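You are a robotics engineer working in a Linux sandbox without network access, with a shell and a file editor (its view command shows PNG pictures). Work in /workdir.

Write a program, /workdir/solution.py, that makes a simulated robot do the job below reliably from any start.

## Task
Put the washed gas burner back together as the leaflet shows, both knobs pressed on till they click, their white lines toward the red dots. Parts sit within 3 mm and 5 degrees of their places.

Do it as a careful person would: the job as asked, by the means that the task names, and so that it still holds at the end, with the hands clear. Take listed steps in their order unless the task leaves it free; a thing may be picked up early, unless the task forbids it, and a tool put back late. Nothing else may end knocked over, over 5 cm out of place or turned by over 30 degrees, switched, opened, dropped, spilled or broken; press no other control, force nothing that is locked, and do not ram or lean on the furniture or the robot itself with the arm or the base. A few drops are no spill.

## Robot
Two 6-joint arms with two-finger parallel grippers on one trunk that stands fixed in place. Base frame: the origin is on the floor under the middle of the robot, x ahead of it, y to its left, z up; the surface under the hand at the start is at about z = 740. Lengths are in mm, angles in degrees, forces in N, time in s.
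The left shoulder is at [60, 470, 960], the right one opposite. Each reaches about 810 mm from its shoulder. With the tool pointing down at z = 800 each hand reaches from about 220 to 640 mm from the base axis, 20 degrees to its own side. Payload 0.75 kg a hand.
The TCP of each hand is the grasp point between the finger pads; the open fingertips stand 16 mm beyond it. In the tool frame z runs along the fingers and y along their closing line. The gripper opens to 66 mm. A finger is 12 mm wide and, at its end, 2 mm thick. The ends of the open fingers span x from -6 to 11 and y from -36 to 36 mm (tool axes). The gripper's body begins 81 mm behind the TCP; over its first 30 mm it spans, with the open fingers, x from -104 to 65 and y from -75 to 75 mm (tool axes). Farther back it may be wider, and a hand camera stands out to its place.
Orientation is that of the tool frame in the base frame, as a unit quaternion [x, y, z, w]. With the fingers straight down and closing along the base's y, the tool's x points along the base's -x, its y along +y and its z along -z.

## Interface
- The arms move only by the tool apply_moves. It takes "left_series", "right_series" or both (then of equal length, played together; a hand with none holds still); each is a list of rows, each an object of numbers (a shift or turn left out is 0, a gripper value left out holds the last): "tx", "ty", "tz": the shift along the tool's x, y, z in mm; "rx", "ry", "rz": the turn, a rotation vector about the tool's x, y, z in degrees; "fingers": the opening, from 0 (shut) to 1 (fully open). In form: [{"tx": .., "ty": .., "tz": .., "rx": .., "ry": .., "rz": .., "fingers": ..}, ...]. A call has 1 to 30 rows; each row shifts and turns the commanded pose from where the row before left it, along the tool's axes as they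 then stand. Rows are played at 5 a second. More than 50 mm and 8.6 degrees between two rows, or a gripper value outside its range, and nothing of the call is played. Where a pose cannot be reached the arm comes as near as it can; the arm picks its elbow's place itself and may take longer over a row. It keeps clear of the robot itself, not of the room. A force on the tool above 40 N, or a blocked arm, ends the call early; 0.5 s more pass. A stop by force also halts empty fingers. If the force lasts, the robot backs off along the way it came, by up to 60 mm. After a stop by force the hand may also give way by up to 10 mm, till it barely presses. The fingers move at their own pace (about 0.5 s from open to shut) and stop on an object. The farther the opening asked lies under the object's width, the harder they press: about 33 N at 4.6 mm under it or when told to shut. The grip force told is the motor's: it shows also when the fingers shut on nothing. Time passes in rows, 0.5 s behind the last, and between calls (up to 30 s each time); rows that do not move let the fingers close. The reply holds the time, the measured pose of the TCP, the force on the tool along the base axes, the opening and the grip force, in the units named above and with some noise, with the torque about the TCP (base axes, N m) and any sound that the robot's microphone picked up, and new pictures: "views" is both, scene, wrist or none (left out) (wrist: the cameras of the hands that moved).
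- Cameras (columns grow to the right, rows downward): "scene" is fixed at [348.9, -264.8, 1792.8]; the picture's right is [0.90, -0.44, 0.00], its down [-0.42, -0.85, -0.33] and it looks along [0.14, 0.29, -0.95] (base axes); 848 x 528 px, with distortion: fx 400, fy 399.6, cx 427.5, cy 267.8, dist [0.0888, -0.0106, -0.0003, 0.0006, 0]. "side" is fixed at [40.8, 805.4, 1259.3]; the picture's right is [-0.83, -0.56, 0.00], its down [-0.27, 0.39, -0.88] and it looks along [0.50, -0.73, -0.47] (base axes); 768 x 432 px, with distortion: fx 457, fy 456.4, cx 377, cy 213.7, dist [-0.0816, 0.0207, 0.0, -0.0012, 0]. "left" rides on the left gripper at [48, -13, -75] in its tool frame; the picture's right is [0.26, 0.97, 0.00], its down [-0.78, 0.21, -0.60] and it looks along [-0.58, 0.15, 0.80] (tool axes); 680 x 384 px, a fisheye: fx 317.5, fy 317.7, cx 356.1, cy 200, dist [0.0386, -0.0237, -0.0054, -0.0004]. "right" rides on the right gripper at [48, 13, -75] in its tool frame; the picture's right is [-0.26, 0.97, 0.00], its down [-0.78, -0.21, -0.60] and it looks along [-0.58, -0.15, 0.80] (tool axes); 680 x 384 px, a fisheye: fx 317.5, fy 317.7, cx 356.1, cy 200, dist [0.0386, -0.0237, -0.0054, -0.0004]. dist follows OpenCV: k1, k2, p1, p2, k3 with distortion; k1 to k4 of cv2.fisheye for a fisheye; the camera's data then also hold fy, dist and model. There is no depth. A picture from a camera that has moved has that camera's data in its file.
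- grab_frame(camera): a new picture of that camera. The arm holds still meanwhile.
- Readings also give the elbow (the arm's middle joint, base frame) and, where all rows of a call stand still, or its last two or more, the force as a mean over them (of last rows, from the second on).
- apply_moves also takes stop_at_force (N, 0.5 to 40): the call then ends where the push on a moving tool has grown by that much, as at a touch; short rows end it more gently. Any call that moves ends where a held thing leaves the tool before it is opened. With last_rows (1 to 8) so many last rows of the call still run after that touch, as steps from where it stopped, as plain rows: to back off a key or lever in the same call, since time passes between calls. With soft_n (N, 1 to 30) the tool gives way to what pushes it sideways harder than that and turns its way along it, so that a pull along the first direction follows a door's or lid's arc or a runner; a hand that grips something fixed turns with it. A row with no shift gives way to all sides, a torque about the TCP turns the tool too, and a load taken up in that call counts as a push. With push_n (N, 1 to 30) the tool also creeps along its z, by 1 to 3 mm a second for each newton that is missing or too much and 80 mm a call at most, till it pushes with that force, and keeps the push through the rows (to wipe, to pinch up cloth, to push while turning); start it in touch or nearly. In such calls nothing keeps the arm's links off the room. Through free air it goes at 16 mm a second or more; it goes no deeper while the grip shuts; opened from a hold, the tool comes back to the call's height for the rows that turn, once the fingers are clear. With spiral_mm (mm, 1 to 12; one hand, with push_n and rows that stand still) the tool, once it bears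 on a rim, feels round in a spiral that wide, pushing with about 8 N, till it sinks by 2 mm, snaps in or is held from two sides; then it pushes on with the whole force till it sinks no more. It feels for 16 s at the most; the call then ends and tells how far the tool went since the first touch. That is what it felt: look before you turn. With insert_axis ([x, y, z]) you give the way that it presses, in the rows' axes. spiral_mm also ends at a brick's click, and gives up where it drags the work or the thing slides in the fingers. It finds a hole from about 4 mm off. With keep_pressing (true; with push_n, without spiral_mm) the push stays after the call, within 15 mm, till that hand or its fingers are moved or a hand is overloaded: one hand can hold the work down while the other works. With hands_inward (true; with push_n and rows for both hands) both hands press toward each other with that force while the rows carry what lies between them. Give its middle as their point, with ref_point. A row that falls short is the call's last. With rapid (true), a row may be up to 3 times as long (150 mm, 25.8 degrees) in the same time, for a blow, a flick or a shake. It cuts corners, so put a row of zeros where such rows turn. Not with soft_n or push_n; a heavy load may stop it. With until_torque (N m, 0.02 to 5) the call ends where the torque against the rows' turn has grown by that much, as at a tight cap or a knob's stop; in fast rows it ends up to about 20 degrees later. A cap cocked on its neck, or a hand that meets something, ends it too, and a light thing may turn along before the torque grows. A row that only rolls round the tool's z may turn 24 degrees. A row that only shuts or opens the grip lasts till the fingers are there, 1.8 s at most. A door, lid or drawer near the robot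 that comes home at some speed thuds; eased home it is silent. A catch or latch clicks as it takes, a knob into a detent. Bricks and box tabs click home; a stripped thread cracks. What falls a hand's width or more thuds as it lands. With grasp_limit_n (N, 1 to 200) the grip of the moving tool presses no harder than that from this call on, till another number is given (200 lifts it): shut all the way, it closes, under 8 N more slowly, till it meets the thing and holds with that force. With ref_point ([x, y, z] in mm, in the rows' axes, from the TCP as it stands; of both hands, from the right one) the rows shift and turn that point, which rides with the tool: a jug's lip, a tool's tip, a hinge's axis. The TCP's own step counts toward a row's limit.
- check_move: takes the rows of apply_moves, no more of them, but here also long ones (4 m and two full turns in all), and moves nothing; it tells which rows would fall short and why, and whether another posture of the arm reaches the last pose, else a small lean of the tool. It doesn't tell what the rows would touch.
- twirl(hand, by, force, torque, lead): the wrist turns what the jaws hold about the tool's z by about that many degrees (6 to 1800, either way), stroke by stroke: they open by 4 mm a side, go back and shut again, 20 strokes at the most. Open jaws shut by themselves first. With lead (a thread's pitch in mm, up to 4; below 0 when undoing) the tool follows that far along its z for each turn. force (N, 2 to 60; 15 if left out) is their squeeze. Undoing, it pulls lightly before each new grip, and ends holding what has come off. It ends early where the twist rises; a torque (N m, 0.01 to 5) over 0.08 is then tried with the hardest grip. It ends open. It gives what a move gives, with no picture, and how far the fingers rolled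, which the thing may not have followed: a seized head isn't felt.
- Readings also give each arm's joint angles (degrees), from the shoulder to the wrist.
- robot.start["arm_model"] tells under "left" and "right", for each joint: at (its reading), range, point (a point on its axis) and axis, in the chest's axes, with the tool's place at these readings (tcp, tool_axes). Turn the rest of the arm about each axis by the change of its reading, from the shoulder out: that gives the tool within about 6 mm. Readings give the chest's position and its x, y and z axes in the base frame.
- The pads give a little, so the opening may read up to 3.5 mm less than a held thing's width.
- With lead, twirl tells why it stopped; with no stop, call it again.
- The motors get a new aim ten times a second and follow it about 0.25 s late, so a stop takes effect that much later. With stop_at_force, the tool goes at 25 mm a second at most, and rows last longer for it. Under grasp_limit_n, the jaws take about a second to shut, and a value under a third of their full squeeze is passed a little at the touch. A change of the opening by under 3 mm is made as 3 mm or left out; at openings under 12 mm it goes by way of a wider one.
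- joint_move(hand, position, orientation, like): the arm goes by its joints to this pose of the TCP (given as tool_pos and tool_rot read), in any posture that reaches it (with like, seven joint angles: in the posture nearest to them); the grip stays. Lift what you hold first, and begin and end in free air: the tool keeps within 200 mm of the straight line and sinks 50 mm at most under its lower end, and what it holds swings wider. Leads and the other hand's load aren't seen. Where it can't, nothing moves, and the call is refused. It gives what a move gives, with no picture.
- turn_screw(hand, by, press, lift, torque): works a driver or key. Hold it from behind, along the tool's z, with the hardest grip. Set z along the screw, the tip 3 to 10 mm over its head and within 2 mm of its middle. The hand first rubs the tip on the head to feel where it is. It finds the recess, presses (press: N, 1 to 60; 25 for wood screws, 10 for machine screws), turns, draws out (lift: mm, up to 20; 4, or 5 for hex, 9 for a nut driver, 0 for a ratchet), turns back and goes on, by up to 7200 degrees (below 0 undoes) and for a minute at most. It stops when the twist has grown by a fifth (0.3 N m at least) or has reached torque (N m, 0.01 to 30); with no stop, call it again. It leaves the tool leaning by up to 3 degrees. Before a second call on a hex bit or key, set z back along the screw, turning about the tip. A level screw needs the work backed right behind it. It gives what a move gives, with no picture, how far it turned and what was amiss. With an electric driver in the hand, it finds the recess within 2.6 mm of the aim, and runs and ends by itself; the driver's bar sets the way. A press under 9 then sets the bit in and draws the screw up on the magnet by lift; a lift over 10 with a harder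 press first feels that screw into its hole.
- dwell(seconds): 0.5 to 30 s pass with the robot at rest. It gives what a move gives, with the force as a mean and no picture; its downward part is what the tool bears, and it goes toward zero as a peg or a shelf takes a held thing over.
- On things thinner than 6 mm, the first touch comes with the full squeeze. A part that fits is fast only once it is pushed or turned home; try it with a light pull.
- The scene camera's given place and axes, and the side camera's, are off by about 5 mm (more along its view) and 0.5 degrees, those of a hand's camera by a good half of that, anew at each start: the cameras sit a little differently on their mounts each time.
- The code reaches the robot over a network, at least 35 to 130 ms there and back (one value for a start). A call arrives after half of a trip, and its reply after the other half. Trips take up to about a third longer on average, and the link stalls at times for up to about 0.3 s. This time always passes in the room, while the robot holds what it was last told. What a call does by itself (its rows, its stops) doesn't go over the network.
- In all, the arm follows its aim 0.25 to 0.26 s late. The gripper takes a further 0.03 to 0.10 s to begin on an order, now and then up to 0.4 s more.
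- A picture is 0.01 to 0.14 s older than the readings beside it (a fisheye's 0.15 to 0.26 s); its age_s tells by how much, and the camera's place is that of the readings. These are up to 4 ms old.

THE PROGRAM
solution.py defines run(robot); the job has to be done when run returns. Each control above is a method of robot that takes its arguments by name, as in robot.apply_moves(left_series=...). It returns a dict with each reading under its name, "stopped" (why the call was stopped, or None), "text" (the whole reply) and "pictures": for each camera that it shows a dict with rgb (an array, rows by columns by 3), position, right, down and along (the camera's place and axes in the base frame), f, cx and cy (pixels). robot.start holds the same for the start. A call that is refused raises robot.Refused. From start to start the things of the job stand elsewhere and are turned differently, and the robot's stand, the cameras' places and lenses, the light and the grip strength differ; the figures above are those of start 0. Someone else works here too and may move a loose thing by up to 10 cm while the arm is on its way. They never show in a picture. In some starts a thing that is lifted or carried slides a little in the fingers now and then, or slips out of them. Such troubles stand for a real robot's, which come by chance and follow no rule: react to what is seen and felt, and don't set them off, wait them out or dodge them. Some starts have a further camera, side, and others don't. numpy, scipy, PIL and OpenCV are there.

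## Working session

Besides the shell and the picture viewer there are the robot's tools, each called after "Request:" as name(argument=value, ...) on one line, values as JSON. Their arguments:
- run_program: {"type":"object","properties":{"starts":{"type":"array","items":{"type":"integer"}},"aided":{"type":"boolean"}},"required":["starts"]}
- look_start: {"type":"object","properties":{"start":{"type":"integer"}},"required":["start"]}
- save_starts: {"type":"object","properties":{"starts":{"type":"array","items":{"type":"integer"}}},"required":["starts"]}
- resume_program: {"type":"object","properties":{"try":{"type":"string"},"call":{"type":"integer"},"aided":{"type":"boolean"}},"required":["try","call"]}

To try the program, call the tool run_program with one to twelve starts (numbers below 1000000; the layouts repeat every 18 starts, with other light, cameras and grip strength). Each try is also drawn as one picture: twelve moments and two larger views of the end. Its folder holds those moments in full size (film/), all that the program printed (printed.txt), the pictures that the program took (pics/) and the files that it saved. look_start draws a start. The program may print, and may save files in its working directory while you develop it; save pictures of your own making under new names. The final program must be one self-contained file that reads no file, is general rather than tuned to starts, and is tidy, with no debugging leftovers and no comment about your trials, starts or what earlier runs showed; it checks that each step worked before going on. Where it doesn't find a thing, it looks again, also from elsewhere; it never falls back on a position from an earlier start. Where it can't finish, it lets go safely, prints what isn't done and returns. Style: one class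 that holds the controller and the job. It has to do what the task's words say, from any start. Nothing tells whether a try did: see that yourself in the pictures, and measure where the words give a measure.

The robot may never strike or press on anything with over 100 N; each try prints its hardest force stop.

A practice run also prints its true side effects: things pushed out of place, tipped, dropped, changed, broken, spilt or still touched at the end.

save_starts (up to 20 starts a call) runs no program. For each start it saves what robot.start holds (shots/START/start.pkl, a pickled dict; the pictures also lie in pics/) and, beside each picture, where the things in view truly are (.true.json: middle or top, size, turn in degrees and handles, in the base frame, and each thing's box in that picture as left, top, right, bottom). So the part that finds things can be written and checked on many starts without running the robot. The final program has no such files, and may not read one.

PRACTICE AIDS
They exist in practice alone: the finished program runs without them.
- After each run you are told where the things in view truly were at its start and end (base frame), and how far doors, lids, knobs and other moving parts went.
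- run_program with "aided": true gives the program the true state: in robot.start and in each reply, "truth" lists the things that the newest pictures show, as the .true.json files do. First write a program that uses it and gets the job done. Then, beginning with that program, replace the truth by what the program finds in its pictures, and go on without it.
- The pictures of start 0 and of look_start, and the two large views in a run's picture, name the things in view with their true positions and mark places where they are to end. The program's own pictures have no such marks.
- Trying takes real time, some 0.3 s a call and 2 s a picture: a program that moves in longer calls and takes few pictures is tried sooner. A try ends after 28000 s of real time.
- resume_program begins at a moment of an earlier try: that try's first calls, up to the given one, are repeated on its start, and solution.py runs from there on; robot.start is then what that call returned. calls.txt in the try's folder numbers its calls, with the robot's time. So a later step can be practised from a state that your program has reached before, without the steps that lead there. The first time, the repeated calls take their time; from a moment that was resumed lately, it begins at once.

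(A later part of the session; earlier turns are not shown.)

Request:
run_program(starts=[2033,2034,2019,2020,2021,2022,2023,2024,2026,2027])

```text
start 2033: the program ran to its end; ended at 1342 s after 846 calls; force stops 0; side effects: none; picture: runs/040_start2033/film.png
truly, at the start (base frame, mm): boiling ring middle [470.0, -37.0, 791.0], turned -85.0 degrees; drip bowl middle [530.0, 218.0, 752.0], turned 165.0 degrees; mixer tube middle [387.0, 295.0, 755.0], turned 111.0 degrees; mixer tube middle [689.0, 222.0, 751.0], turned 28.0 degrees; burner head middle [321.0, 201.0, 770.0], turned -86.0 degrees; flame ring middle [362.0, -313.0, 750.0], turned -87.0 degrees; burner crown middle [400.0, -429.0, 757.0], turned -97.0 degrees; burner cap middle [450.0, -214.0, 753.0], turned 31.0 degrees; pan prong middle [505.0, -270.0, 790.0], turned -90.0 degrees; pan prong middle [565.0, -270.0, 790.0], turned -90.0 degrees; pan prong middle [505.0, -370.0, 790.0], turned -90.0 degrees; pan prong middle [565.0, -370.0, 790.0], turned -90.0 degrees; gas knob middle [325.0, 325.0, 756.0], turned -60.0 degrees; gas knob middle [410.0, 347.0, 756.0], turned -93.0 degrees; cream prong tray middle [450.0, -330.0, 751.0], turned -90.0 degrees; cream bowl tray middle [449.0, 270.0, 746.0], turned -93.0 degrees
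truly, at the end (base frame, mm): boiling ring middle [470.0, -37.0, 791.0], turned -85.0 degrees; drip bowl middle [489.0, -36.0, 819.0], turned -162.0 degrees; mixer tube middle [491.0, -50.0, 841.0], turned -109.0 degrees; mixer tube middle [488.0, -21.0, 841.0], turned -12.0 degrees; burner head middle [489.0, -35.0, 848.0], turned 49.0 degrees; flame ring middle [489.0, -34.0, 864.0], turned 159.0 degrees; burner crown middle [489.0, -35.0, 870.0], turned 28.0 degrees; burner cap middle [490.0, -34.0, 884.0], turned -84.0 degrees; pan prong middle [546.0, -83.0, 856.0], turned -40.0 degrees; pan prong middle [433.0, 13.0, 856.0], turned 142.0 degrees; pan prong middle [538.0, 21.0, 856.0], turned 50.0 degrees; pan prong middle [442.0, -92.0, 856.0], turned -130.0 degrees; gas knob middle [347.0, 7.0, 822.0], turned -84.0 degrees; gas knob middle [356.0, -102.0, 822.0], turned -87.0 degrees; spray rose middle [590.0, -655.0, 754.0], turned -90.0 degrees; swirl ring middle [590.0, -730.0, 754.0], turned -90.0 degrees
The burner is assembled.

start 2034: the program ran to its end; ended at 1131 s after 769 calls; force stops 0; side effects: none; picture: runs/040_start2034/film.png
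truly, at the start (base frame, mm): boiling ring middle [526.0, 70.0, 791.0], turned -91.0 degrees; drip bowl middle [590.0, 328.0, 752.0], turned 6.0 degrees; mixer tube middle [437.0, 372.0, 755.0], turned 122.0 degrees; mixer tube middle [580.0, 477.0, 755.0], turned -45.0 degrees; burner head middle [414.0, 266.0, 770.0], turned 167.0 degrees; flame ring middle [448.0, -206.0, 750.0], turned -90.0 degrees; burner crown middle [512.0, -294.0, 757.0], turned -177.0 degrees; burner cap middle [398.0, -317.0, 752.0], turned 37.0 degrees; pan prong middle [578.0, -202.0, 790.0], turned -90.0 degrees; pan prong middle [638.0, -202.0, 790.0], turned -90.0 degrees; pan prong middle [578.0, -302.0, 790.0], turned -90.0 degrees; pan prong middle [638.0, -302.0, 790.0], turned -90.0 degrees; gas knob middle [367.0, 447.0, 756.0], turned 42.0 degrees; gas knob middle [455.0, 425.0, 756.0], turned -88.0 degrees; cream prong tray middle [523.0, -261.0, 751.0], turned -90.0 degrees; cream bowl tray middle [501.0, 352.0, 746.0], turned -88.0 degrees
truly, at the end (base frame, mm): boiling ring middle [526.0, 70.0, 791.0], turned -91.0 degrees; drip bowl middle [545.0, 69.0, 819.0], turned 24.0 degrees; mixer tube middle [545.0, 85.0, 841.0], turned -1.0 degrees; burner head middle [546.0, 70.0, 848.0], turned -92.0 degrees; flame ring middle [546.0, 70.0, 864.0], turned 27.0 degrees; burner crown middle [546.0, 70.0, 870.0], turned -89.0 degrees; burner cap middle [546.0, 71.0, 884.0], turned -69.0 degrees; pan prong middle [596.0, 16.0, 856.0], turned -46.0 degrees; pan prong middle [493.0, 123.0, 856.0], turned 134.0 degrees; pan prong middle [491.0, 19.0, 856.0], turned -136.0 degrees; pan prong middle [597.0, 120.0, 855.0], turned 44.0 degrees; gas knob middle [408.0, 127.0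, 822.0], turned -91.0 degrees; gas knob middle [406.0, 17.0, 822.0], turned -91.0 degrees; swirl ring middle [640.0, -630.0, 754.0], turned -90.0 degrees; new cartridge middle [635.0, -710.0, 764.0], turned -90.0 degrees; cream bowl tray middle [501.0, 352.0, 746.0], turned -88.0 degrees
The burner is assembled.

start 2019: the program ran to its end; ended at 1284 s after 858 calls; force stops 0; side effects: none; picture: runs/040_start2019/film.png
truly, at the start (base frame, mm): boiling ring middle [475.0, -8.0, 791.0], turned -90.0 degrees; drip bowl middle [506.0, 264.0, 752.0], turned -85.0 degrees; mixer tube middle [437.0, 370.0, 755.0], turned 21.0 degrees; mixer tube middle [556.0, 371.0, 755.0], turned 101.0 degrees; burner head middle [355.0, 184.0, 770.0], turned 7.0 degrees; flame ring middle [375.0, -248.0, 750.0], turned -144.0 degrees; burner crown middle [363.0, -381.0, 757.0], turned -79.0 degrees; burner cap middle [298.0, -367.0, 753.0], turned -110.0 degrees; pan prong middle [504.0, -226.0, 790.0], turned -93.0 degrees; pan prong middle [564.0, -229.0, 790.0], turned -93.0 degrees; pan prong middle [499.0, -326.0, 790.0], turned -93.0 degrees; pan prong middle [559.0, -329.0, 790.0], turned -93.0 degrees; gas knob middle [298.0, 316.0, 756.0], turned 154.0 degrees; gas knob middle [364.0, 380.0, 756.0], turned -42.0 degrees; cream prong tray middle [446.0, -283.0, 751.0], turned -93.0 degrees; cream bowl tray middle [444.0, 288.0, 746.0], turned -85.0 degrees
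truly, at the end (base frame, mm): boiling ring middle [475.0, -8.0, 791.0], turned -90.0 degrees; drip bowl middle [495.0, -8.0, 819.0], turned 17.0 degrees; mixer tube middle [494.0, 7.0, 841.0], turned -126.0 degrees; mixer tube middle [494.0, -23.0, 841.0], turned -20.0 degrees; burner head middle [494.0, -8.0, 848.0], turned 120.0 degrees; flame ring middle [495.0, -8.0, 864.0], turned -171.0 degrees; burner crown middle [495.0, -7.0, 870.0], turned 70.0 degrees; burner cap middle [495.0, -7.0, 884.0], turned 130.0 degrees; pan prong middle [547.0, -61.0, 856.0], turned -45.0 degrees; pan prong middle [442.0, 44.0, 856.0], turned 134.0 degrees; pan prong middle [441.0, -60.0, 856.0], turned -135.0 degrees; pan prong middle [547.0, 44.0, 856.0], turned 45.0 degrees; gas knob middle [356.0, -63.0, 822.0], turned -92.0 degrees; gas knob middle [356.0, 47.0, 822.0], turned -91.0 degrees; spray rose middle [590.0, -605.0, 754.0], turned -90.0 degrees; swirl ring middle [590.0, -680.0, 754.0], turned -90.0 degrees
The burner is assembled.

start 2020: the program ran to its end; ended at 1177 s after 791 calls; force stops 0; side effects: none; picture: runs/040_start2020/film.png
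truly, at the start (base frame, mm): boiling ring middle [475.0, 111.0, 791.0], turned -88.0 degrees; drip bowl middle [560.0, 370.0, 752.0], turned -90.0 degrees; mixer tube middle [540.0, 495.0, 755.0], turned -90.0 degrees; mixer tube middle [587.0, 512.0, 755.0], turned 14.0 degrees; burner head middle [415.0, 304.0, 770.0], turned -178.0 degrees; flame ring middle [435.0, -145.0, 750.0], turned 155.0 degrees; burner crown middle [503.0, -264.0, 757.0], turned -128.0 degrees; burner cap middle [357.0, -264.0, 753.0], turned 59.0 degrees; pan prong middle [549.0, -147.0, 790.0], turned -85.0 degrees; pan prong middle [609.0, -142.0, 790.0], turned -85.0 degrees; pan prong middle [557.0, -247.0, 790.0], turned -85.0 degrees; pan prong middle [617.0, -242.0, 790.0], turned -85.0 degrees; gas knob middle [440.0, 421.0, 756.0], turned 7.0 degrees; gas knob middle [457.0, 475.0, 756.0], turned -90.0 degrees; cream prong tray middle [499.0, -211.0, 751.0], turned -85.0 degrees
truly, at the end (base frame, mm): boiling ring middle [475.0, 111.0, 791.0], turned -88.0 degrees; drip bowl middle [495.0, 111.0, 819.0], turned -74.0 degrees; mixer tube middle [495.0, 96.0, 841.0], turned -119.0 degrees; mixer tube middle [494.0, 126.0, 841.0], turned 64.0 degrees; burner head middle [494.0, 111.0, 848.0], turned 168.0 degrees; flame ring middle [494.0, 111.0, 864.0], turned 113.0 degrees; burner crown middle [495.0, 111.0, 870.0], turned -36.0 degrees; burner cap middle [495.0, 112.0, 884.0], turned -14.0 degrees; pan prong middle [549.0, 61.0, 856.0], turned -43.0 degrees; pan prong middle [440.0, 162.0, 856.0], turned 136.0 degrees; pan prong middle [443.0, 57.0, 856.0], turned -133.0 degrees; pan prong middle [544.0, 165.0, 856.0], turned 47.0 degrees; gas knob middle [358.0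, 52.0, 822.0], turned -88.0 degrees; gas knob middle [355.0, 162.0, 822.0], turned -88.0 degrees; cream bowl tray middle [500.0, 400.0, 746.0], turned -90.0 degrees; new cartridge middle [635.0, -660.0, 764.0], turned -90.0 degrees
The burner is assembled.

start 2021: the program ran to its end; ended at 1459 s after 924 calls; force stops 0; side effects: none; picture: runs/040_start2021/film.png
truly, at the start (base frame, mm): boiling ring middle [489.0, 1.0, 791.0], turned -87.0 degrees; drip bowl middle [556.0, 256.0, 752.0], turned -91.0 degrees; mixer tube middle [542.0, 357.0, 755.0], turned 149.0 degrees; mixer tube middle [622.0, 376.0, 755.0], turned -83.0 degrees; burner head middle [383.0, 223.0, 770.0], turned -6.0 degrees; flame ring middle [413.0, -254.0, 750.0], turned -24.0 degrees; burner crown middle [504.0, -382.0, 757.0], turned 1.0 degrees; burner cap middle [350.0, -368.0, 753.0], turned 162.0 degrees; pan prong middle [555.0, -220.0, 790.0], turned -90.0 degrees; pan prong middle [615.0, -220.0, 790.0], turned -90.0 degrees; pan prong middle [555.0, -320.0, 790.0], turned -90.0 degrees; pan prong middle [615.0, -320.0, 790.0], turned -90.0 degrees; gas knob middle [394.0, 352.0, 756.0], turned -137.0 degrees; gas knob middle [455.0, 362.0, 756.0], turned -91.0 degrees; cream prong tray middle [500.0, -280.0, 751.0], turned -90.0 degrees; cream bowl tray middle [496.0, 287.0, 746.0], turned -91.0 degrees
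truly, at the end (base frame, mm): boiling ring middle [489.0, 1.0, 791.0], turned -87.0 degrees; drip bowl middle [509.0, 1.0, 819.0], turned -107.0 degrees; mixer tube middle [508.0, 17.0, 841.0], turned -148.0 degrees; mixer tube middle [509.0, -13.0, 841.0], turned -149.0 degrees; burner head middle [509.0, 3.0, 848.0], turned 108.0 degrees; flame ring middle [510.0, 3.0, 864.0], turned -94.0 degrees; burner crown middle [509.0, 3.0, 870.0], turned -56.0 degrees; burner cap middle [509.0, 3.0, 884.0], turned -74.0 degrees; pan prong middle [564.0, -48.0, 856.0], turned -42.0 degrees; pan prong middle [453.0, 52.0, 856.0], turned 138.0 degrees; pan prong middle [460.0, -52.0, 855.0], turned -132.0 degrees; pan prong middle [558.0, 57.0, 856.0], turned 49.0 degrees; gas knob middle [367.0, 49.0, 822.0], turned -87.0 degrees; gas knob middle [374.0, -61.0, 822.0], turned -89.0 degrees; spray rose middle [640.0, -605.0, 754.0], turned -90.0 degrees; swirl ring middle [640.0, -680.0, 754.0], turned -90.0 degrees
The burner is assembled.

start 2022: the program ran to its end; ended at 1357 s after 922 calls; force stops 0; side effects: none; picture: runs/040_start2022/film.png
truly, at the start (base frame, mm): boiling ring middle [470.0, -47.0, 791.0], turned -92.0 degrees; drip bowl middle [526.0, 225.0, 752.0], turned -12.0 degrees; mixer tube middle [329.0, 289.0, 755.0], turned -115.0 degrees; mixer tube middle [538.0, 343.0, 755.0], turned -92.0 degrees; burner head middle [343.0, 200.0, 770.0], turned -92.0 degrees; flame ring middle [393.0, -275.0, 750.0], turned -94.0 degrees; burner crown middle [461.0, -424.0, 757.0], turned 176.0 degrees; burner cap middle [376.0, -401.0, 752.0], turned -176.0 degrees; pan prong middle [505.0, -270.0, 790.0], turned -90.0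 degrees; pan prong middle [565.0, -270.0, 790.0], turned -90.0 degrees; pan prong middle [505.0, -370.0, 790.0], turned -90.0 degrees; pan prong middle [565.0, -370.0, 790.0], turned -90.0 degrees; gas knob middle [322.0, 331.0, 756.0], turned -92.0 degrees; gas knob middle [394.0, 328.0, 756.0], turned -92.0 degrees; cream bowl tray middle [435.0, 252.0, 746.0], turned -92.0 degrees; cream prong tray middle [450.0, -330.0, 751.0], turned -90.0 degrees
truly, at the end (base frame, mm): boiling ring middle [470.0, -47.0, 791.0], turned -92.0 degrees; drip bowl middle [490.0, -49.0, 819.0], turned 17.0 degrees; mixer tube middle [490.0, -33.0, 841.0], turned -86.0 degrees; mixer tube middle [489.0, -63.0, 841.0], turned 132.0 degrees; burner head middle [490.0, -48.0, 848.0], turned 42.0 degrees; flame ring middle [491.0, -48.0, 864.0], turned -155.0 degrees; burner crown middle [491.0, -47.0, 870.0], turned 160.0 degrees; burner cap middle [491.0, -47.0, 884.0], turned 108.0 degrees; pan prong middle [540.0, -101.0, 856.0], turned -47.0 degrees; pan prong middle [439.0, 5.0, 855.0], turned 133.0 degrees; pan prong middle [435.0, -99.0, 856.0], turned -137.0 degrees; pan prong middle [544.0, 3.0, 856.0], turned 43.0 degrees; gas knob middle [353.0, 11.0, 822.0], turned -91.0 degrees; gas knob middle [350.0, -99.0, 822.0], turned -92.0 degrees; spray rose middle [590.0, -655.0, 754.0], turned -90.0 degrees; swirl ring middle [590.0, -730.0, 754.0], turned -90.0 degrees
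The burner is assembled.

start 2023: the program ran to its end; ended at 1419 s after 949 calls; force stops 2, the hardest at 40 N; side effects: burner right tipped; burner right is still touched; picture: runs/040_start2023/film.png
truly, at the start (base frame, mm): boiling ring middle [475.0, 107.0, 791.0], turned -84.0 degrees; drip bowl middle [520.0, 377.0, 752.0], turned -88.0 degrees; mixer tube middle [467.0, 493.0, 755.0], turned 89.0 degrees; mixer tube middle [538.0, 488.0, 755.0], turned -120.0 degrees; burner head middle [348.0, 370.0, 770.0], turned 125.0 degrees; flame ring middle [423.0, -97.0, 750.0], turned 180.0 degrees; burner crown middle [481.0, -241.0, 757.0], turned -79.0 degrees; burner cap middle [359.0, -232.0, 752.0], turned 20.0 degrees; pan prong middle [526.0, -120.0, 790.0], turned -91.0 degrees; pan prong middle [586.0, -122.0, 790.0], turned -91.0 degrees; pan prong middle [523.0, -220.0, 790.0], turned -91.0 degrees; pan prong middle [583.0, -222.0, 790.0], turned -91.0 degrees; gas knob middle [342.0, 476.0, 756.0], turned -88.0 degrees; gas knob middle [414.0, 478.0, 756.0], turned -88.0 degrees; cream prong tray middle [469.0, -179.0, 751.0], turned -91.0 degrees; cream bowl tray middle [459.0, 405.0, 746.0], turned -88.0 degrees
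truly, at the end (base frame, mm): boiling ring middle [475.0, 107.0, 791.0], turned -84.0 degrees; drip bowl middle [494.0, 108.0, 819.0], turned -86.0 degrees; mixer tube middle [492.0, 123.0, 841.0], turned -16.0 degrees; mixer tube middle [495.0, 93.0, 841.0], turned -141.0 degrees; burner head middle [494.0, 107.0, 848.0], turned 73.0 degrees; flame ring middle [493.0, 106.0, 864.0], turned -153.0 degrees; burner crown middle [494.0, 108.0, 870.0], turned 9.0 degrees; burner cap middle [494.0, 108.0, 884.0], turned 147.0 degrees; pan prong middle [550.0, 63.0, 855.0], turned -39.0 degrees; pan prong middle [437.0, 155.0, 855.0], turned 141.0 degrees; pan prong middle [541.0, 164.0, 856.0], turned 51.0 degrees; pan prong middle [449.0, 51.0, 856.0], turned -129.0 degrees; gas knob middle [351.0, 149.0, 822.0], turned -85.0 degrees; gas knob middle [362.0, 40.0, 822.0], turned -84.0 degrees; cream bowl tray middle [459.0, 405.0, 746.0], turned -88.0 degrees; new cartridge middle [585.0, -660.0, 764.0], turned -90.0 degrees
The burner is assembled.

start 2024: the program ran to its end; ended at 1236 s after 811 calls; force stops 0; side effects: none; picture: runs/040_start2024/film.png
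truly, at the start (base frame, mm): boiling ring middle [465.0, 55.0, 791.0], turned -93.0 degrees; drip bowl middle [510.0, 320.0, 752.0], turned -90.0 degrees; mixer tube middle [490.0, 445.0, 755.0], turned -90.0 degrees; mixer tube middle [697.0, 283.0, 751.0], turned -140.0 degrees; burner head middle [339.0, 279.0, 770.0], turned -123.0 degrees; flame ring middle [401.0, -223.0, 750.0], turned 81.0 degrees; burner crown middle [437.0, -326.0, 757.0], turned -85.0 degrees; burner cap middle [352.0, -333.0, 752.0], turned -85.0 degrees; pan prong middle [506.0, -186.0, 790.0], turned -85.0 degrees; pan prong middle [566.0, -181.0, 790.0], turned -85.0 degrees; pan prong middle [514.0, -285.0, 790.0], turned -85.0 degrees; pan prong middle [574.0, -281.0, 790.0], turned -85.0 degrees; gas knob middle [335.0, 425.0, 756.0], turned -90.0 degrees; gas knob middle [407.0, 425.0, 756.0], turned -90.0 degrees; cream bowl tray middle [450.0, 350.0, 746.0], turned -90.0 degrees; cream prong tray middle [456.0, -249.0, 751.0], turned -85.0 degrees
truly, at the end (base frame, mm): boiling ring middle [465.0, 55.0, 791.0], turned -93.0 degrees; drip bowl middle [484.0, 53.0, 819.0], turned -45.0 degrees; mixer tube middle [484.0, 38.0, 841.0], turned -58.0 degrees; mixer tube middle [485.0, 68.0, 841.0], turned -171.0 degrees; burner head middle [484.0, 54.0, 848.0], turned 15.0 degrees; flame ring middle [484.0, 54.0, 864.0], turned -161.0 degrees; burner crown middle [485.0, 55.0, 870.0], turned 17.0 degrees; burner cap middle [485.0, 55.0, 884.0], turned -163.0 degrees; pan prong middle [534.0, -2.0, 856.0], turned -47.0 degrees; pan prong middle [436.0, 108.0, 855.0], turned 132.0 degrees; pan prong middle [430.0, 5.0, 855.0], turned -138.0 degrees; pan prong middle [539.0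, 103.0, 856.0], turned 42.0 degrees; gas knob middle [349.0, 116.0, 822.0], turned -93.0 degrees; gas knob middle [343.0, 6.0, 822.0], turned -92.0 degrees; new cartridge middle [585.0, -710.0, 764.0], turned -90.0 degrees; swirl ring middle [590.0, -630.0, 754.0], turned -90.0 degrees
The burner is assembled.

start 2026: the program ran to its end; ended at 1340 s after 846 calls; force stops 0; side effects: none; picture: runs/040_start2026/film.png
truly, at the start (base frame, mm): boiling ring middle [450.0, -32.0, 791.0], turned -92.0 degrees; drip bowl middle [503.0, 221.0, 752.0], turned -91.0 degrees; mixer tube middle [486.0, 346.0, 755.0], turned -91.0 degrees; mixer tube middle [709.0, 259.0, 751.0], turned 172.0 degrees; burner head middle [320.0, 225.0, 770.0], turned 161.0 degrees; flame ring middle [427.0, -291.0, 750.0], turned -65.0 degrees; burner crown middle [317.0, -361.0, 757.0], turned -47.0 degrees; burner cap middle [414.0, -410.0, 752.0], turned -39.0 degrees; pan prong middle [512.0, -308.0, 790.0], turned -91.0 degrees; pan prong middle [572.0, -309.0, 790.0], turned -91.0 degrees; pan prong middle [510.0, -408.0, 790.0], turned -91.0 degrees; pan prong middle [570.0, -409.0, 790.0], turned -91.0 degrees; gas knob middle [330.0, 328.0, 756.0], turned -91.0 degrees; gas knob middle [391.0, 326.0, 756.0], turned 92.0 degrees; cream bowl tray middle [444.0, 252.0, 746.0], turned -91.0 degrees; cream prong tray middle [456.0, -366.0, 751.0], turned -91.0 degrees
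truly, at the end (base frame, mm): boiling ring middle [450.0, -32.0, 791.0], turned -92.0 degrees; drip bowl middle [469.0, -33.0, 819.0], turned -124.0 degrees; mixer tube middle [469.0, -47.0, 841.0], turned 127.0 degrees; mixer tube middle [470.0, -18.0, 841.0], turned 156.0 degrees; burner head middle [470.0, -32.0, 848.0], turned -63.0 degrees; flame ring middle [470.0, -32.0, 864.0], turned -82.0 degrees; burner crown middle [470.0, -32.0, 870.0], turned -138.0 degrees; burner cap middle [470.0, -31.0, 884.0], turned -87.0 degrees; pan prong middle [519.0, -85.0, 855.0], turned -47.0 degrees; pan prong middle [419.0, 22.0, 856.0], turned 132.0 degrees; pan prong middle [522.0, 18.0, 856.0], turned 43.0 degrees; pan prong middle [416.0, -83.0, 856.0], turned -137.0 degrees; gas knob middle [333.0, 27.0, 822.0], turned -92.0 degrees; gas knob middle [329.0, -83.0, 822.0], turned -93.0 degrees; spray rose middle [590.0, -655.0, 754.0], turned -90.0 degrees; cream prong tray middle [455.0, -366.0, 751.0], turned -91.0 degrees
The burner is assembled.

start 2027: the program ran to its end; ended at 1106 s after 757 calls; force stops 0; side effects: none; picture: runs/040_start2027/film.png
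truly, at the start (base frame, mm): boiling ring middle [568.0, 65.0, 791.0], turned -89.0 degrees; drip bowl middle [624.0, 315.0, 752.0], turned -90.0 degrees; mixer tube middle [480.0, 370.0, 755.0], turned 26.0 degrees; mixer tube middle [637.0, 442.0, 755.0], turned -170.0 degrees; burner head middle [474.0, 290.0, 770.0], turned -90.0 degrees; flame ring middle [455.0, -194.0, 750.0], turned -100.0 degrees; burner crown middle [536.0, -315.0, 757.0], turned -164.0 degrees; burner cap middle [450.0, -309.0, 752.0], turned -20.0 degrees; pan prong middle [616.0, -181.0, 790.0], turned -96.0 degrees; pan prong middle [676.0, -188.0, 790.0], turned -96.0 degrees; pan prong middle [605.0, -281.0, 790.0], turned -96.0 degrees; pan prong middle [665.0, -288.0, 790.0], turned -96.0 degrees; gas knob middle [429.0, 443.0, 756.0], turned -144.0 degrees; gas knob middle [573.0, 444.0, 756.0], turned -19.0 degrees; cream prong tray middle [555.0, -234.0, 751.0], turned -96.0 degrees; cream bowl tray middle [564.0, 345.0, 746.0], turned -90.0 degrees
truly, at the end (base frame, mm): boiling ring middle [568.0, 65.0, 791.0], turned -89.0 degrees; drip bowl middle [587.0, 66.0, 819.0], turned -85.0 degrees; mixer tube middle [587.0, 50.0, 841.0], turned 95.0 degrees; mixer tube middle [587.0, 80.0, 841.0], turned 117.0 degrees; burner head middle [587.0, 66.0, 848.0], turned 121.0 degrees; flame ring middle [587.0, 66.0, 864.0], turned -22.0 degrees; burner crown middle [588.0, 66.0, 870.0], turned 138.0 degrees; burner cap middle [588.0, 66.0, 884.0], turned -59.0 degrees; pan prong middle [640.0, 14.0, 856.0], turned -45.0 degrees; pan prong middle [534.0, 118.0, 856.0], turned 138.0 degrees; pan prong middle [536.0, 13.0, 855.0], turned -134.0 degrees; pan prong middle [639.0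, 119.0, 856.0], turned 46.0 degrees; gas knob middle [448.0, 119.0, 822.0], turned -89.0 degrees; gas knob middle [449.0, 9.0, 822.0], turned -90.0 degrees
The burner is assembled.
```

```bash
cd /workdir && ls runs/040_start2023 | head && cat runs/040_start2023/printed.txt | head && grep -n -i -E "stop|force" runs/040_start2023/calls.txt | head -20; tail -5 runs/040_start2023/calls.txt | cut -c1-300
```

```text
calls.txt
film
film.png
pics
printed.txt
solution.py
The burner is assembled.
945 1410.8 s apply_moves
946 1410.8 s grab_frame
947 1417.7 s apply_moves
948 1418.5 s apply_moves
949 1419.2 s joint_move
```

View /workdir/runs/040_start2023/film.png

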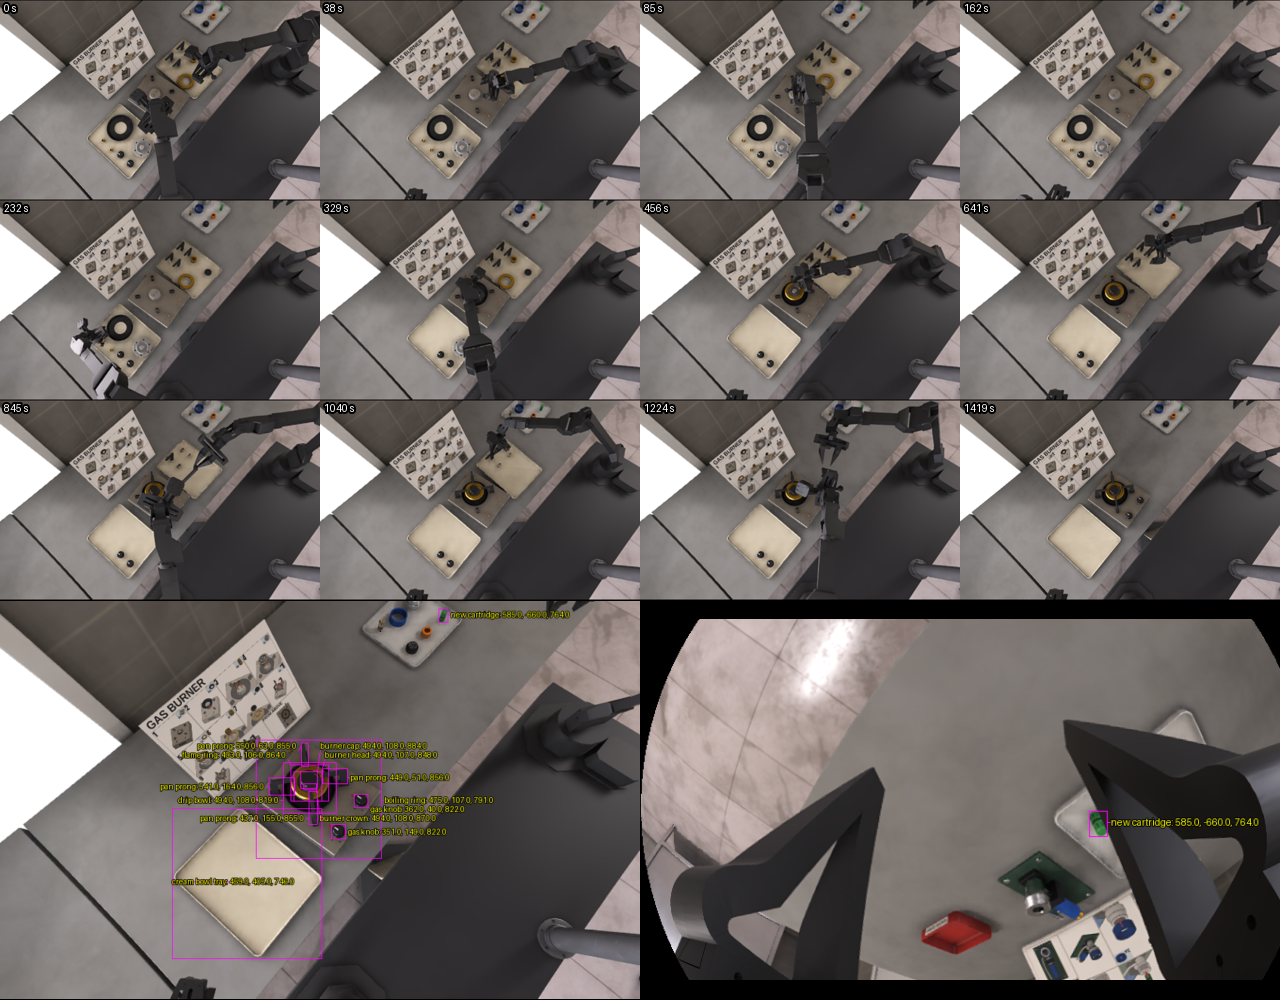

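```bash
cd /workdir && ls runs/040_start2023/film runs/040_start2023/pics | head -40; ls runs/040_start2023/pics | wc -l; ls runs/040_start2023/pics | tail -5; cat dev/pf; cat dev/p; awk '$2>600 && $2<1230' runs/040_start2023/calls.txt | awk '{printf "%s:%s:%s ", $1,$2,substr($4,1,5)}' | fold -w 200 | head -60
```

```text
runs/040_start2023/film:
00_0s.png
01_38s.png
02_85s.png
03_162s.png
04_232s.png
05_329s.png
06_456s.png
07_641s.png
08_845s.png
09_1040s.png
10_1224s.png
11_1419s.png

runs/040_start2023/pics:
000_left.json
000_left.png
000_right.json
000_right.png
000_scene.json
000_scene.png
000_side.json
000_side.png
007_scene.json
007_scene.png
013_right.json
013_right.png
015_right.json
015_right.png
019_right.json
019_right.png
023_right.json
023_right.png
026_right.json
026_right.png
028_right.json
028_right.png
031_right.json
031_right.png
038_left.json
282
995_left.png
997_left.json
997_left.png
999_left.json
999_left.png
#!/usr/bin/env python
import sys,glob,cv2,numpy as np,os
d=glob.glob('/workdir/runs/'+sys.argv[1])[0]; ims=[]; z=float(os.environ.get('Z',1)); C=int(os.environ.get('C',2))
for n in sys.argv[2:]:
    f=glob.glob(f'{d}/pics/{int(n):03d}_*.png')[0]; im=cv2.imread(f); im=(255*(im/255.)**0.7).astype(np.uint8)
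    im=cv2.resize(im,(int(680*z),int(384*z)),interpolation=cv2.INTER_CUBIC); cv2.putText(im,n,(4,14),0,0.5,(0,255,255),1); ims.append(im)
while len(ims)%C: ims.append(0*ims[0])
cv2.imwrite('/workdir/v/f.png',np.vstack([np.hstack(ims[i:i+C]) for i in range(0,len(ims),C)]))
#!/bin/bash
# dev/p RUN n1 n2 ... : tile raw pictures of those calls (nearest later grab) into v/f.png; Z=zoom C=cols
cd /workdir/dev; python - "$@" <<'P'
import sys,os
from replay import *
L=runlog(sys.argv[1]); ims=[]; z=float(os.environ.get('Z',1))
for a in sys.argv[2:]:
    n=int(a)
    while not L[n][2].get('pictures'): n+=1
    r=thawpics(L[n][2]); im=list(r['pictures'].values())[0]['rgb']
    im=(255*(im/255.)**0.7).astype(np.uint8); im=cv2.resize(im,(int(680*z),int(384*z)),interpolation=cv2.INTER_CUBIC)
    cv2.putText(im,str(n),(4,14),0,0.5,(255,255,0),1); ims.append(im)
save('f',tile(ims,int(os.environ.get('C',2))))
P
380:603.4:apply 381:604.7:apply 382:605.5:joint 383:605.6:grab_ 384:607.7:apply 385:608.5:apply 386:609.2:apply 387:610.1:apply 388:610.9:apply 389:611.6:apply 390:612.4:apply 391:613.2:apply 392:613.
9:apply 393:614.7:apply 394:620.7:apply 395:620.7:grab_ 396:622.3:apply 397:623.5:apply 398:625.0:apply 399:625.8:joint 400:625.9:grab_ 401:640.9:apply 402:641.0:grab_ 403:646.4:apply 404:646.4:grab_ 
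405:648.1:apply 406:648.8:apply 407:649.6:apply 408:650.4:apply 409:651.1:apply 410:651.9:apply 411:652.7:apply 412:653.4:apply 413:654.2:apply 414:655.0:apply 415:655.7:apply 416:656.5:apply 417:657.
9:apply 418:658.6:apply 419:659.4:apply 420:660.2:apply 421:661.1:apply 422:661.9:apply 423:662.6:apply 424:663.4:apply 425:664.2:apply 426:664.9:apply 427:666.3:apply 428:666.3:grab_ 429:673.3:apply 
430:673.3:grab_ 431:675.4:apply 432:676.2:apply 433:676.9:apply 434:677.7:apply 435:678.5:apply 436:679.2:apply 437:680.0:apply 438:680.8:apply 439:682.1:apply 440:682.2:grab_ 441:684.5:apply 442:685.
6:apply 443:686.3:apply 444:687.1:apply 445:687.9:apply 446:688.6:apply 447:689.4:apply 448:690.2:apply 449:690.9:apply 450:691.7:apply 451:693.0:apply 452:693.1:grab_ 453:695.5:apply 454:696.3:apply 
455:697.1:apply 456:697.9:apply 457:698.6:apply 458:699.4:apply 459:700.3:apply 460:701.0:apply 461:701.8:apply 462:702.6:apply 463:719.3:apply 464:720.7:apply 465:721.5:joint 466:721.6:grab_ 467:723.
9:apply 468:724.6:apply 469:725.4:apply 470:726.2:apply 471:726.9:apply 472:727.7:apply 473:728.5:apply 474:729.2:apply 475:730.0:apply 476:730.8:apply 477:731.5:apply 478:732.4:apply 479:733.2:apply 
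480:733.9:apply 481:734.7:apply 482:735.5:apply 483:735.5:grab_ 484:737.5:apply 485:739.3:apply 486:740.9:apply 487:740.9:grab_ 488:747.2:apply 489:747.3:grab_ 490:752.1:apply 491:752.1:grab_ 492:753.
7:apply 493:754.5:apply 494:755.2:apply 495:756.0:apply 496:756.8:apply 497:757.5:apply 498:758.3:apply 499:759.0:apply 500:759.8:apply 501:760.6:apply 502:761.4:apply 503:762.1:apply 504:762.9:apply 
505:763.6:apply 506:764.4:apply 507:765.2:apply 508:765.9:apply 509:766.7:apply 510:767.5:apply 511:768.2:apply 512:769.0:apply 513:770.4:apply 514:771.1:apply 515:771.9:apply 516:772.7:apply 517:773.
4:apply 518:774.2:apply 519:775.0:apply 520:775.7:apply 521:776.5:apply 522:777.3:apply 523:778.6:apply 524:778.7:grab_ 525:785.0:apply 526:785.1:grab_ 527:786.6:apply 528:787.3:apply 529:788.1:apply 
530:788.9:apply 531:789.6:apply 532:790.4:apply 533:791.2:apply 534:791.9:apply 535:792.7:apply 536:793.5:apply 537:794.2:apply 538:795.0:apply 539:795.8:apply 540:795.8:grab_ 541:796.9:apply 542:798.
1:apply 543:799.8:apply 544:799.9:grab_ 545:805.2:apply 546:805.3:grab_ 547:809.9:apply 548:809.9:grab_ 549:811.5:apply 550:812.2:apply 551:813.0:apply 552:813.8:apply 553:814.5:apply 554:815.3:apply 
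555:816.1:apply 556:816.8:apply 557:817.6:apply 558:819.0:apply 559:819.7:apply 560:820.5:apply 561:821.3:apply 562:822.0:apply 563:822.8:apply 564:823.6:apply 565:824.3:apply 566:825.1:apply 567:826.
5:apply 568:826.5:grab_ 569:833.5:apply 570:838.0:apply 571:838.1:grab_ 572:844.7:apply 573:847.1:apply 574:849.1:apply 575:849.1:grab_ 576:850.7:apply 577:851.5:apply 578:852.2:apply 579:853.0:apply 
580:853.8:apply 581:854.5:apply 582:855.3:apply 583:856.0:apply 584:856.8:apply 585:857.6:apply 586:858.9:apply 587:859.9:apply 588:861.1:apply 589:863.0:apply 590:864.9:apply 591:871.5:apply 592:872.
2:apply 593:873.0:joint 594:873.1:grab_ 595:879.9:apply 596:883.1:apply 597:883.1:grab_ 598:889.8:apply 599:891.7:apply 600:893.7:apply 601:893.8:grab_ 602:895.3:apply 603:896.1:apply 604:897.0:apply 
605:897.9:apply 606:898.6:apply 607:899.4:apply 608:900.1:apply 609:900.9:apply 610:901.7:apply 611:903.0:apply 612:904.0:apply 613:905.2:apply 614:907.1:apply 615:908.9:apply 616:915.5:apply 617:916.
2:joint 618:916.3:grab_ 619:923.9:apply 620:928.2:apply 621:928.3:grab_ 622:935.0:apply 623:935.9:apply 624:937.7:apply 625:937.7:grab_ 626:939.3:apply 627:940.1:apply 628:940.9:apply 629:941.7:apply 
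630:942.4:apply 631:943.2:apply 632:944.0:apply 633:944.7:apply 634:945.5:apply 635:946.3:apply 636:947.0:apply 637:947.8:apply 638:948.6:apply 639:949.3:apply 640:950.1:apply 641:950.9:apply 642:951.
6:apply 643:952.4:apply 644:953.1:apply 645:953.9:apply 646:954.7:apply 647:955.5:apply 648:956.2:apply 649:957.6:apply 650:958.5:apply 651:959.5:apply 652:961.5:apply 653:963.2:apply 654:969.4:apply 
655:970.2:joint 656:970.2:grab_ 657:977.6:apply 658:978.5:apply 659:978.6:grab_ 660:980.1:apply 661:980.9:apply 662:981.6:apply 663:982.4:apply 664:983.1:apply 665:983.9:apply 666:984.7:apply 667:985.
4:apply 668:986.2:apply 669:987.0:apply 670:987.7:apply 671:988.5:apply 672:989.3:apply 673:989.3:grab_ 674:990.4:apply 675:991.5:apply 676:993.3:apply 677:993.4:grab_ 678:998.0:apply 679:998.1:grab_ 
680:1005.1:apply 681:1005.9:apply 682:1006.6:joint 683:1013.2:apply 684:1014.4:apply 685:1014.4:grab_ 686:1018.9:apply 687:1019.0:grab_ 688:1020.5:apply 689:1021.3:apply 690:1022.0:apply 691:1022.8:ap
ply 692:1023.6:apply 693:1024.3:apply 694:1025.1:apply 695:1025.9:apply 696:1026.6:apply 697:1027.4:apply 698:1028.2:apply 699:1028.9:apply 700:1029.7:apply 701:1030.5:apply 702:1031.2:apply 703:1032.
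6:apply 704:1033.3:apply 705:1034.1:apply 706:1034.9:apply 707:1035.6:apply 708:1036.4:apply 709:1037.2:apply 710:1037.9:apply 711:1038.7:apply 712:1039.5:apply 713:1040.2:apply 714:1041.0:apply 715:1
042.4:apply 716:1042.4:grab_ 717:1045.5:apply 718:1052.3:apply 719:1057.1:apply 720:1057.9:joint 721:1058.0:grab_ 722:1065.1:apply 723:1066.1:apply 724:1068.0:apply 725:1068.1:grab_ 726:1069.6:apply 7
27:1070.4:apply 728:1071.1:apply 729:1072.0:apply 730:1072.8:apply 731:1073.5:apply 732:1074.3:apply 733:1075.1:apply 734:1075.8:apply 735:1076.6:apply 736:1077.4:apply 737:1078.7:apply 738:1079.7:app
ly 739:1080.9:apply 740:1082.4:apply 741:1084.2:apply 742:1090.8:apply 743:1091.7:apply 744:1092.5:joint 745:1099.5:apply 746:1101.5:apply 747:1101.5:grab_ 748:1108.7:apply 749:1112.2:apply 750:1114.2
:apply 751:1114.3:grab_ 752:1116.0:apply 753:1116.8:apply 754:1117.5:apply 755:1118.3:apply 756:1119.0:apply 757:1119.8:apply 758:1120.6:apply 759:1121.3:apply 760:1122.1:apply 761:1122.9:apply 762:11
24.0:apply 763:1125.0:apply 764:1126.6:apply 765:1128.3:apply 766:1134.9:apply 767:1138.3:apply 768:1139.0:joint 769:1141.9:apply 770:1141.9:grab_ 771:1149.3:apply 772:1151.1:apply 773:1153.0:apply 77
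4:1154.8:apply 775:1155.5:joint 776:1162.1:apply 777:1163.7:apply 778:1164.5:joint 779:1171.3:apply 780:1174.1:apply 781:1174.1:grab_ 782:1181.3:apply 783:1183.3:apply 784:1185.2:apply 785:1185.3:grab
_ 786:1186.8:apply 787:1187.6:apply 788:1188.4:apply 789:1189.1:apply 790:1189.9:apply 791:1190.7:apply 792:1191.4:apply 793:1192.2:apply 794:1193.0:apply 795:1194.3:apply 796:1195.3:apply 797:1196.5:
apply 798:1198.4:apply 799:1200.2:apply 800:1206.6:apply 801:1207.3:joint 802:1207.4:grab_ 803:1214.0:apply 804:1214.1:grab_ 805:1221.3:apply 806:1222.0:apply 807:1224.0:apply 808:1224.1:grab_ 809:122
5.6:apply 810:1226.5:apply 811:1227.3:apply 812:1228.0:apply 813:1228.8:apply 814:1229.6:apply 
```

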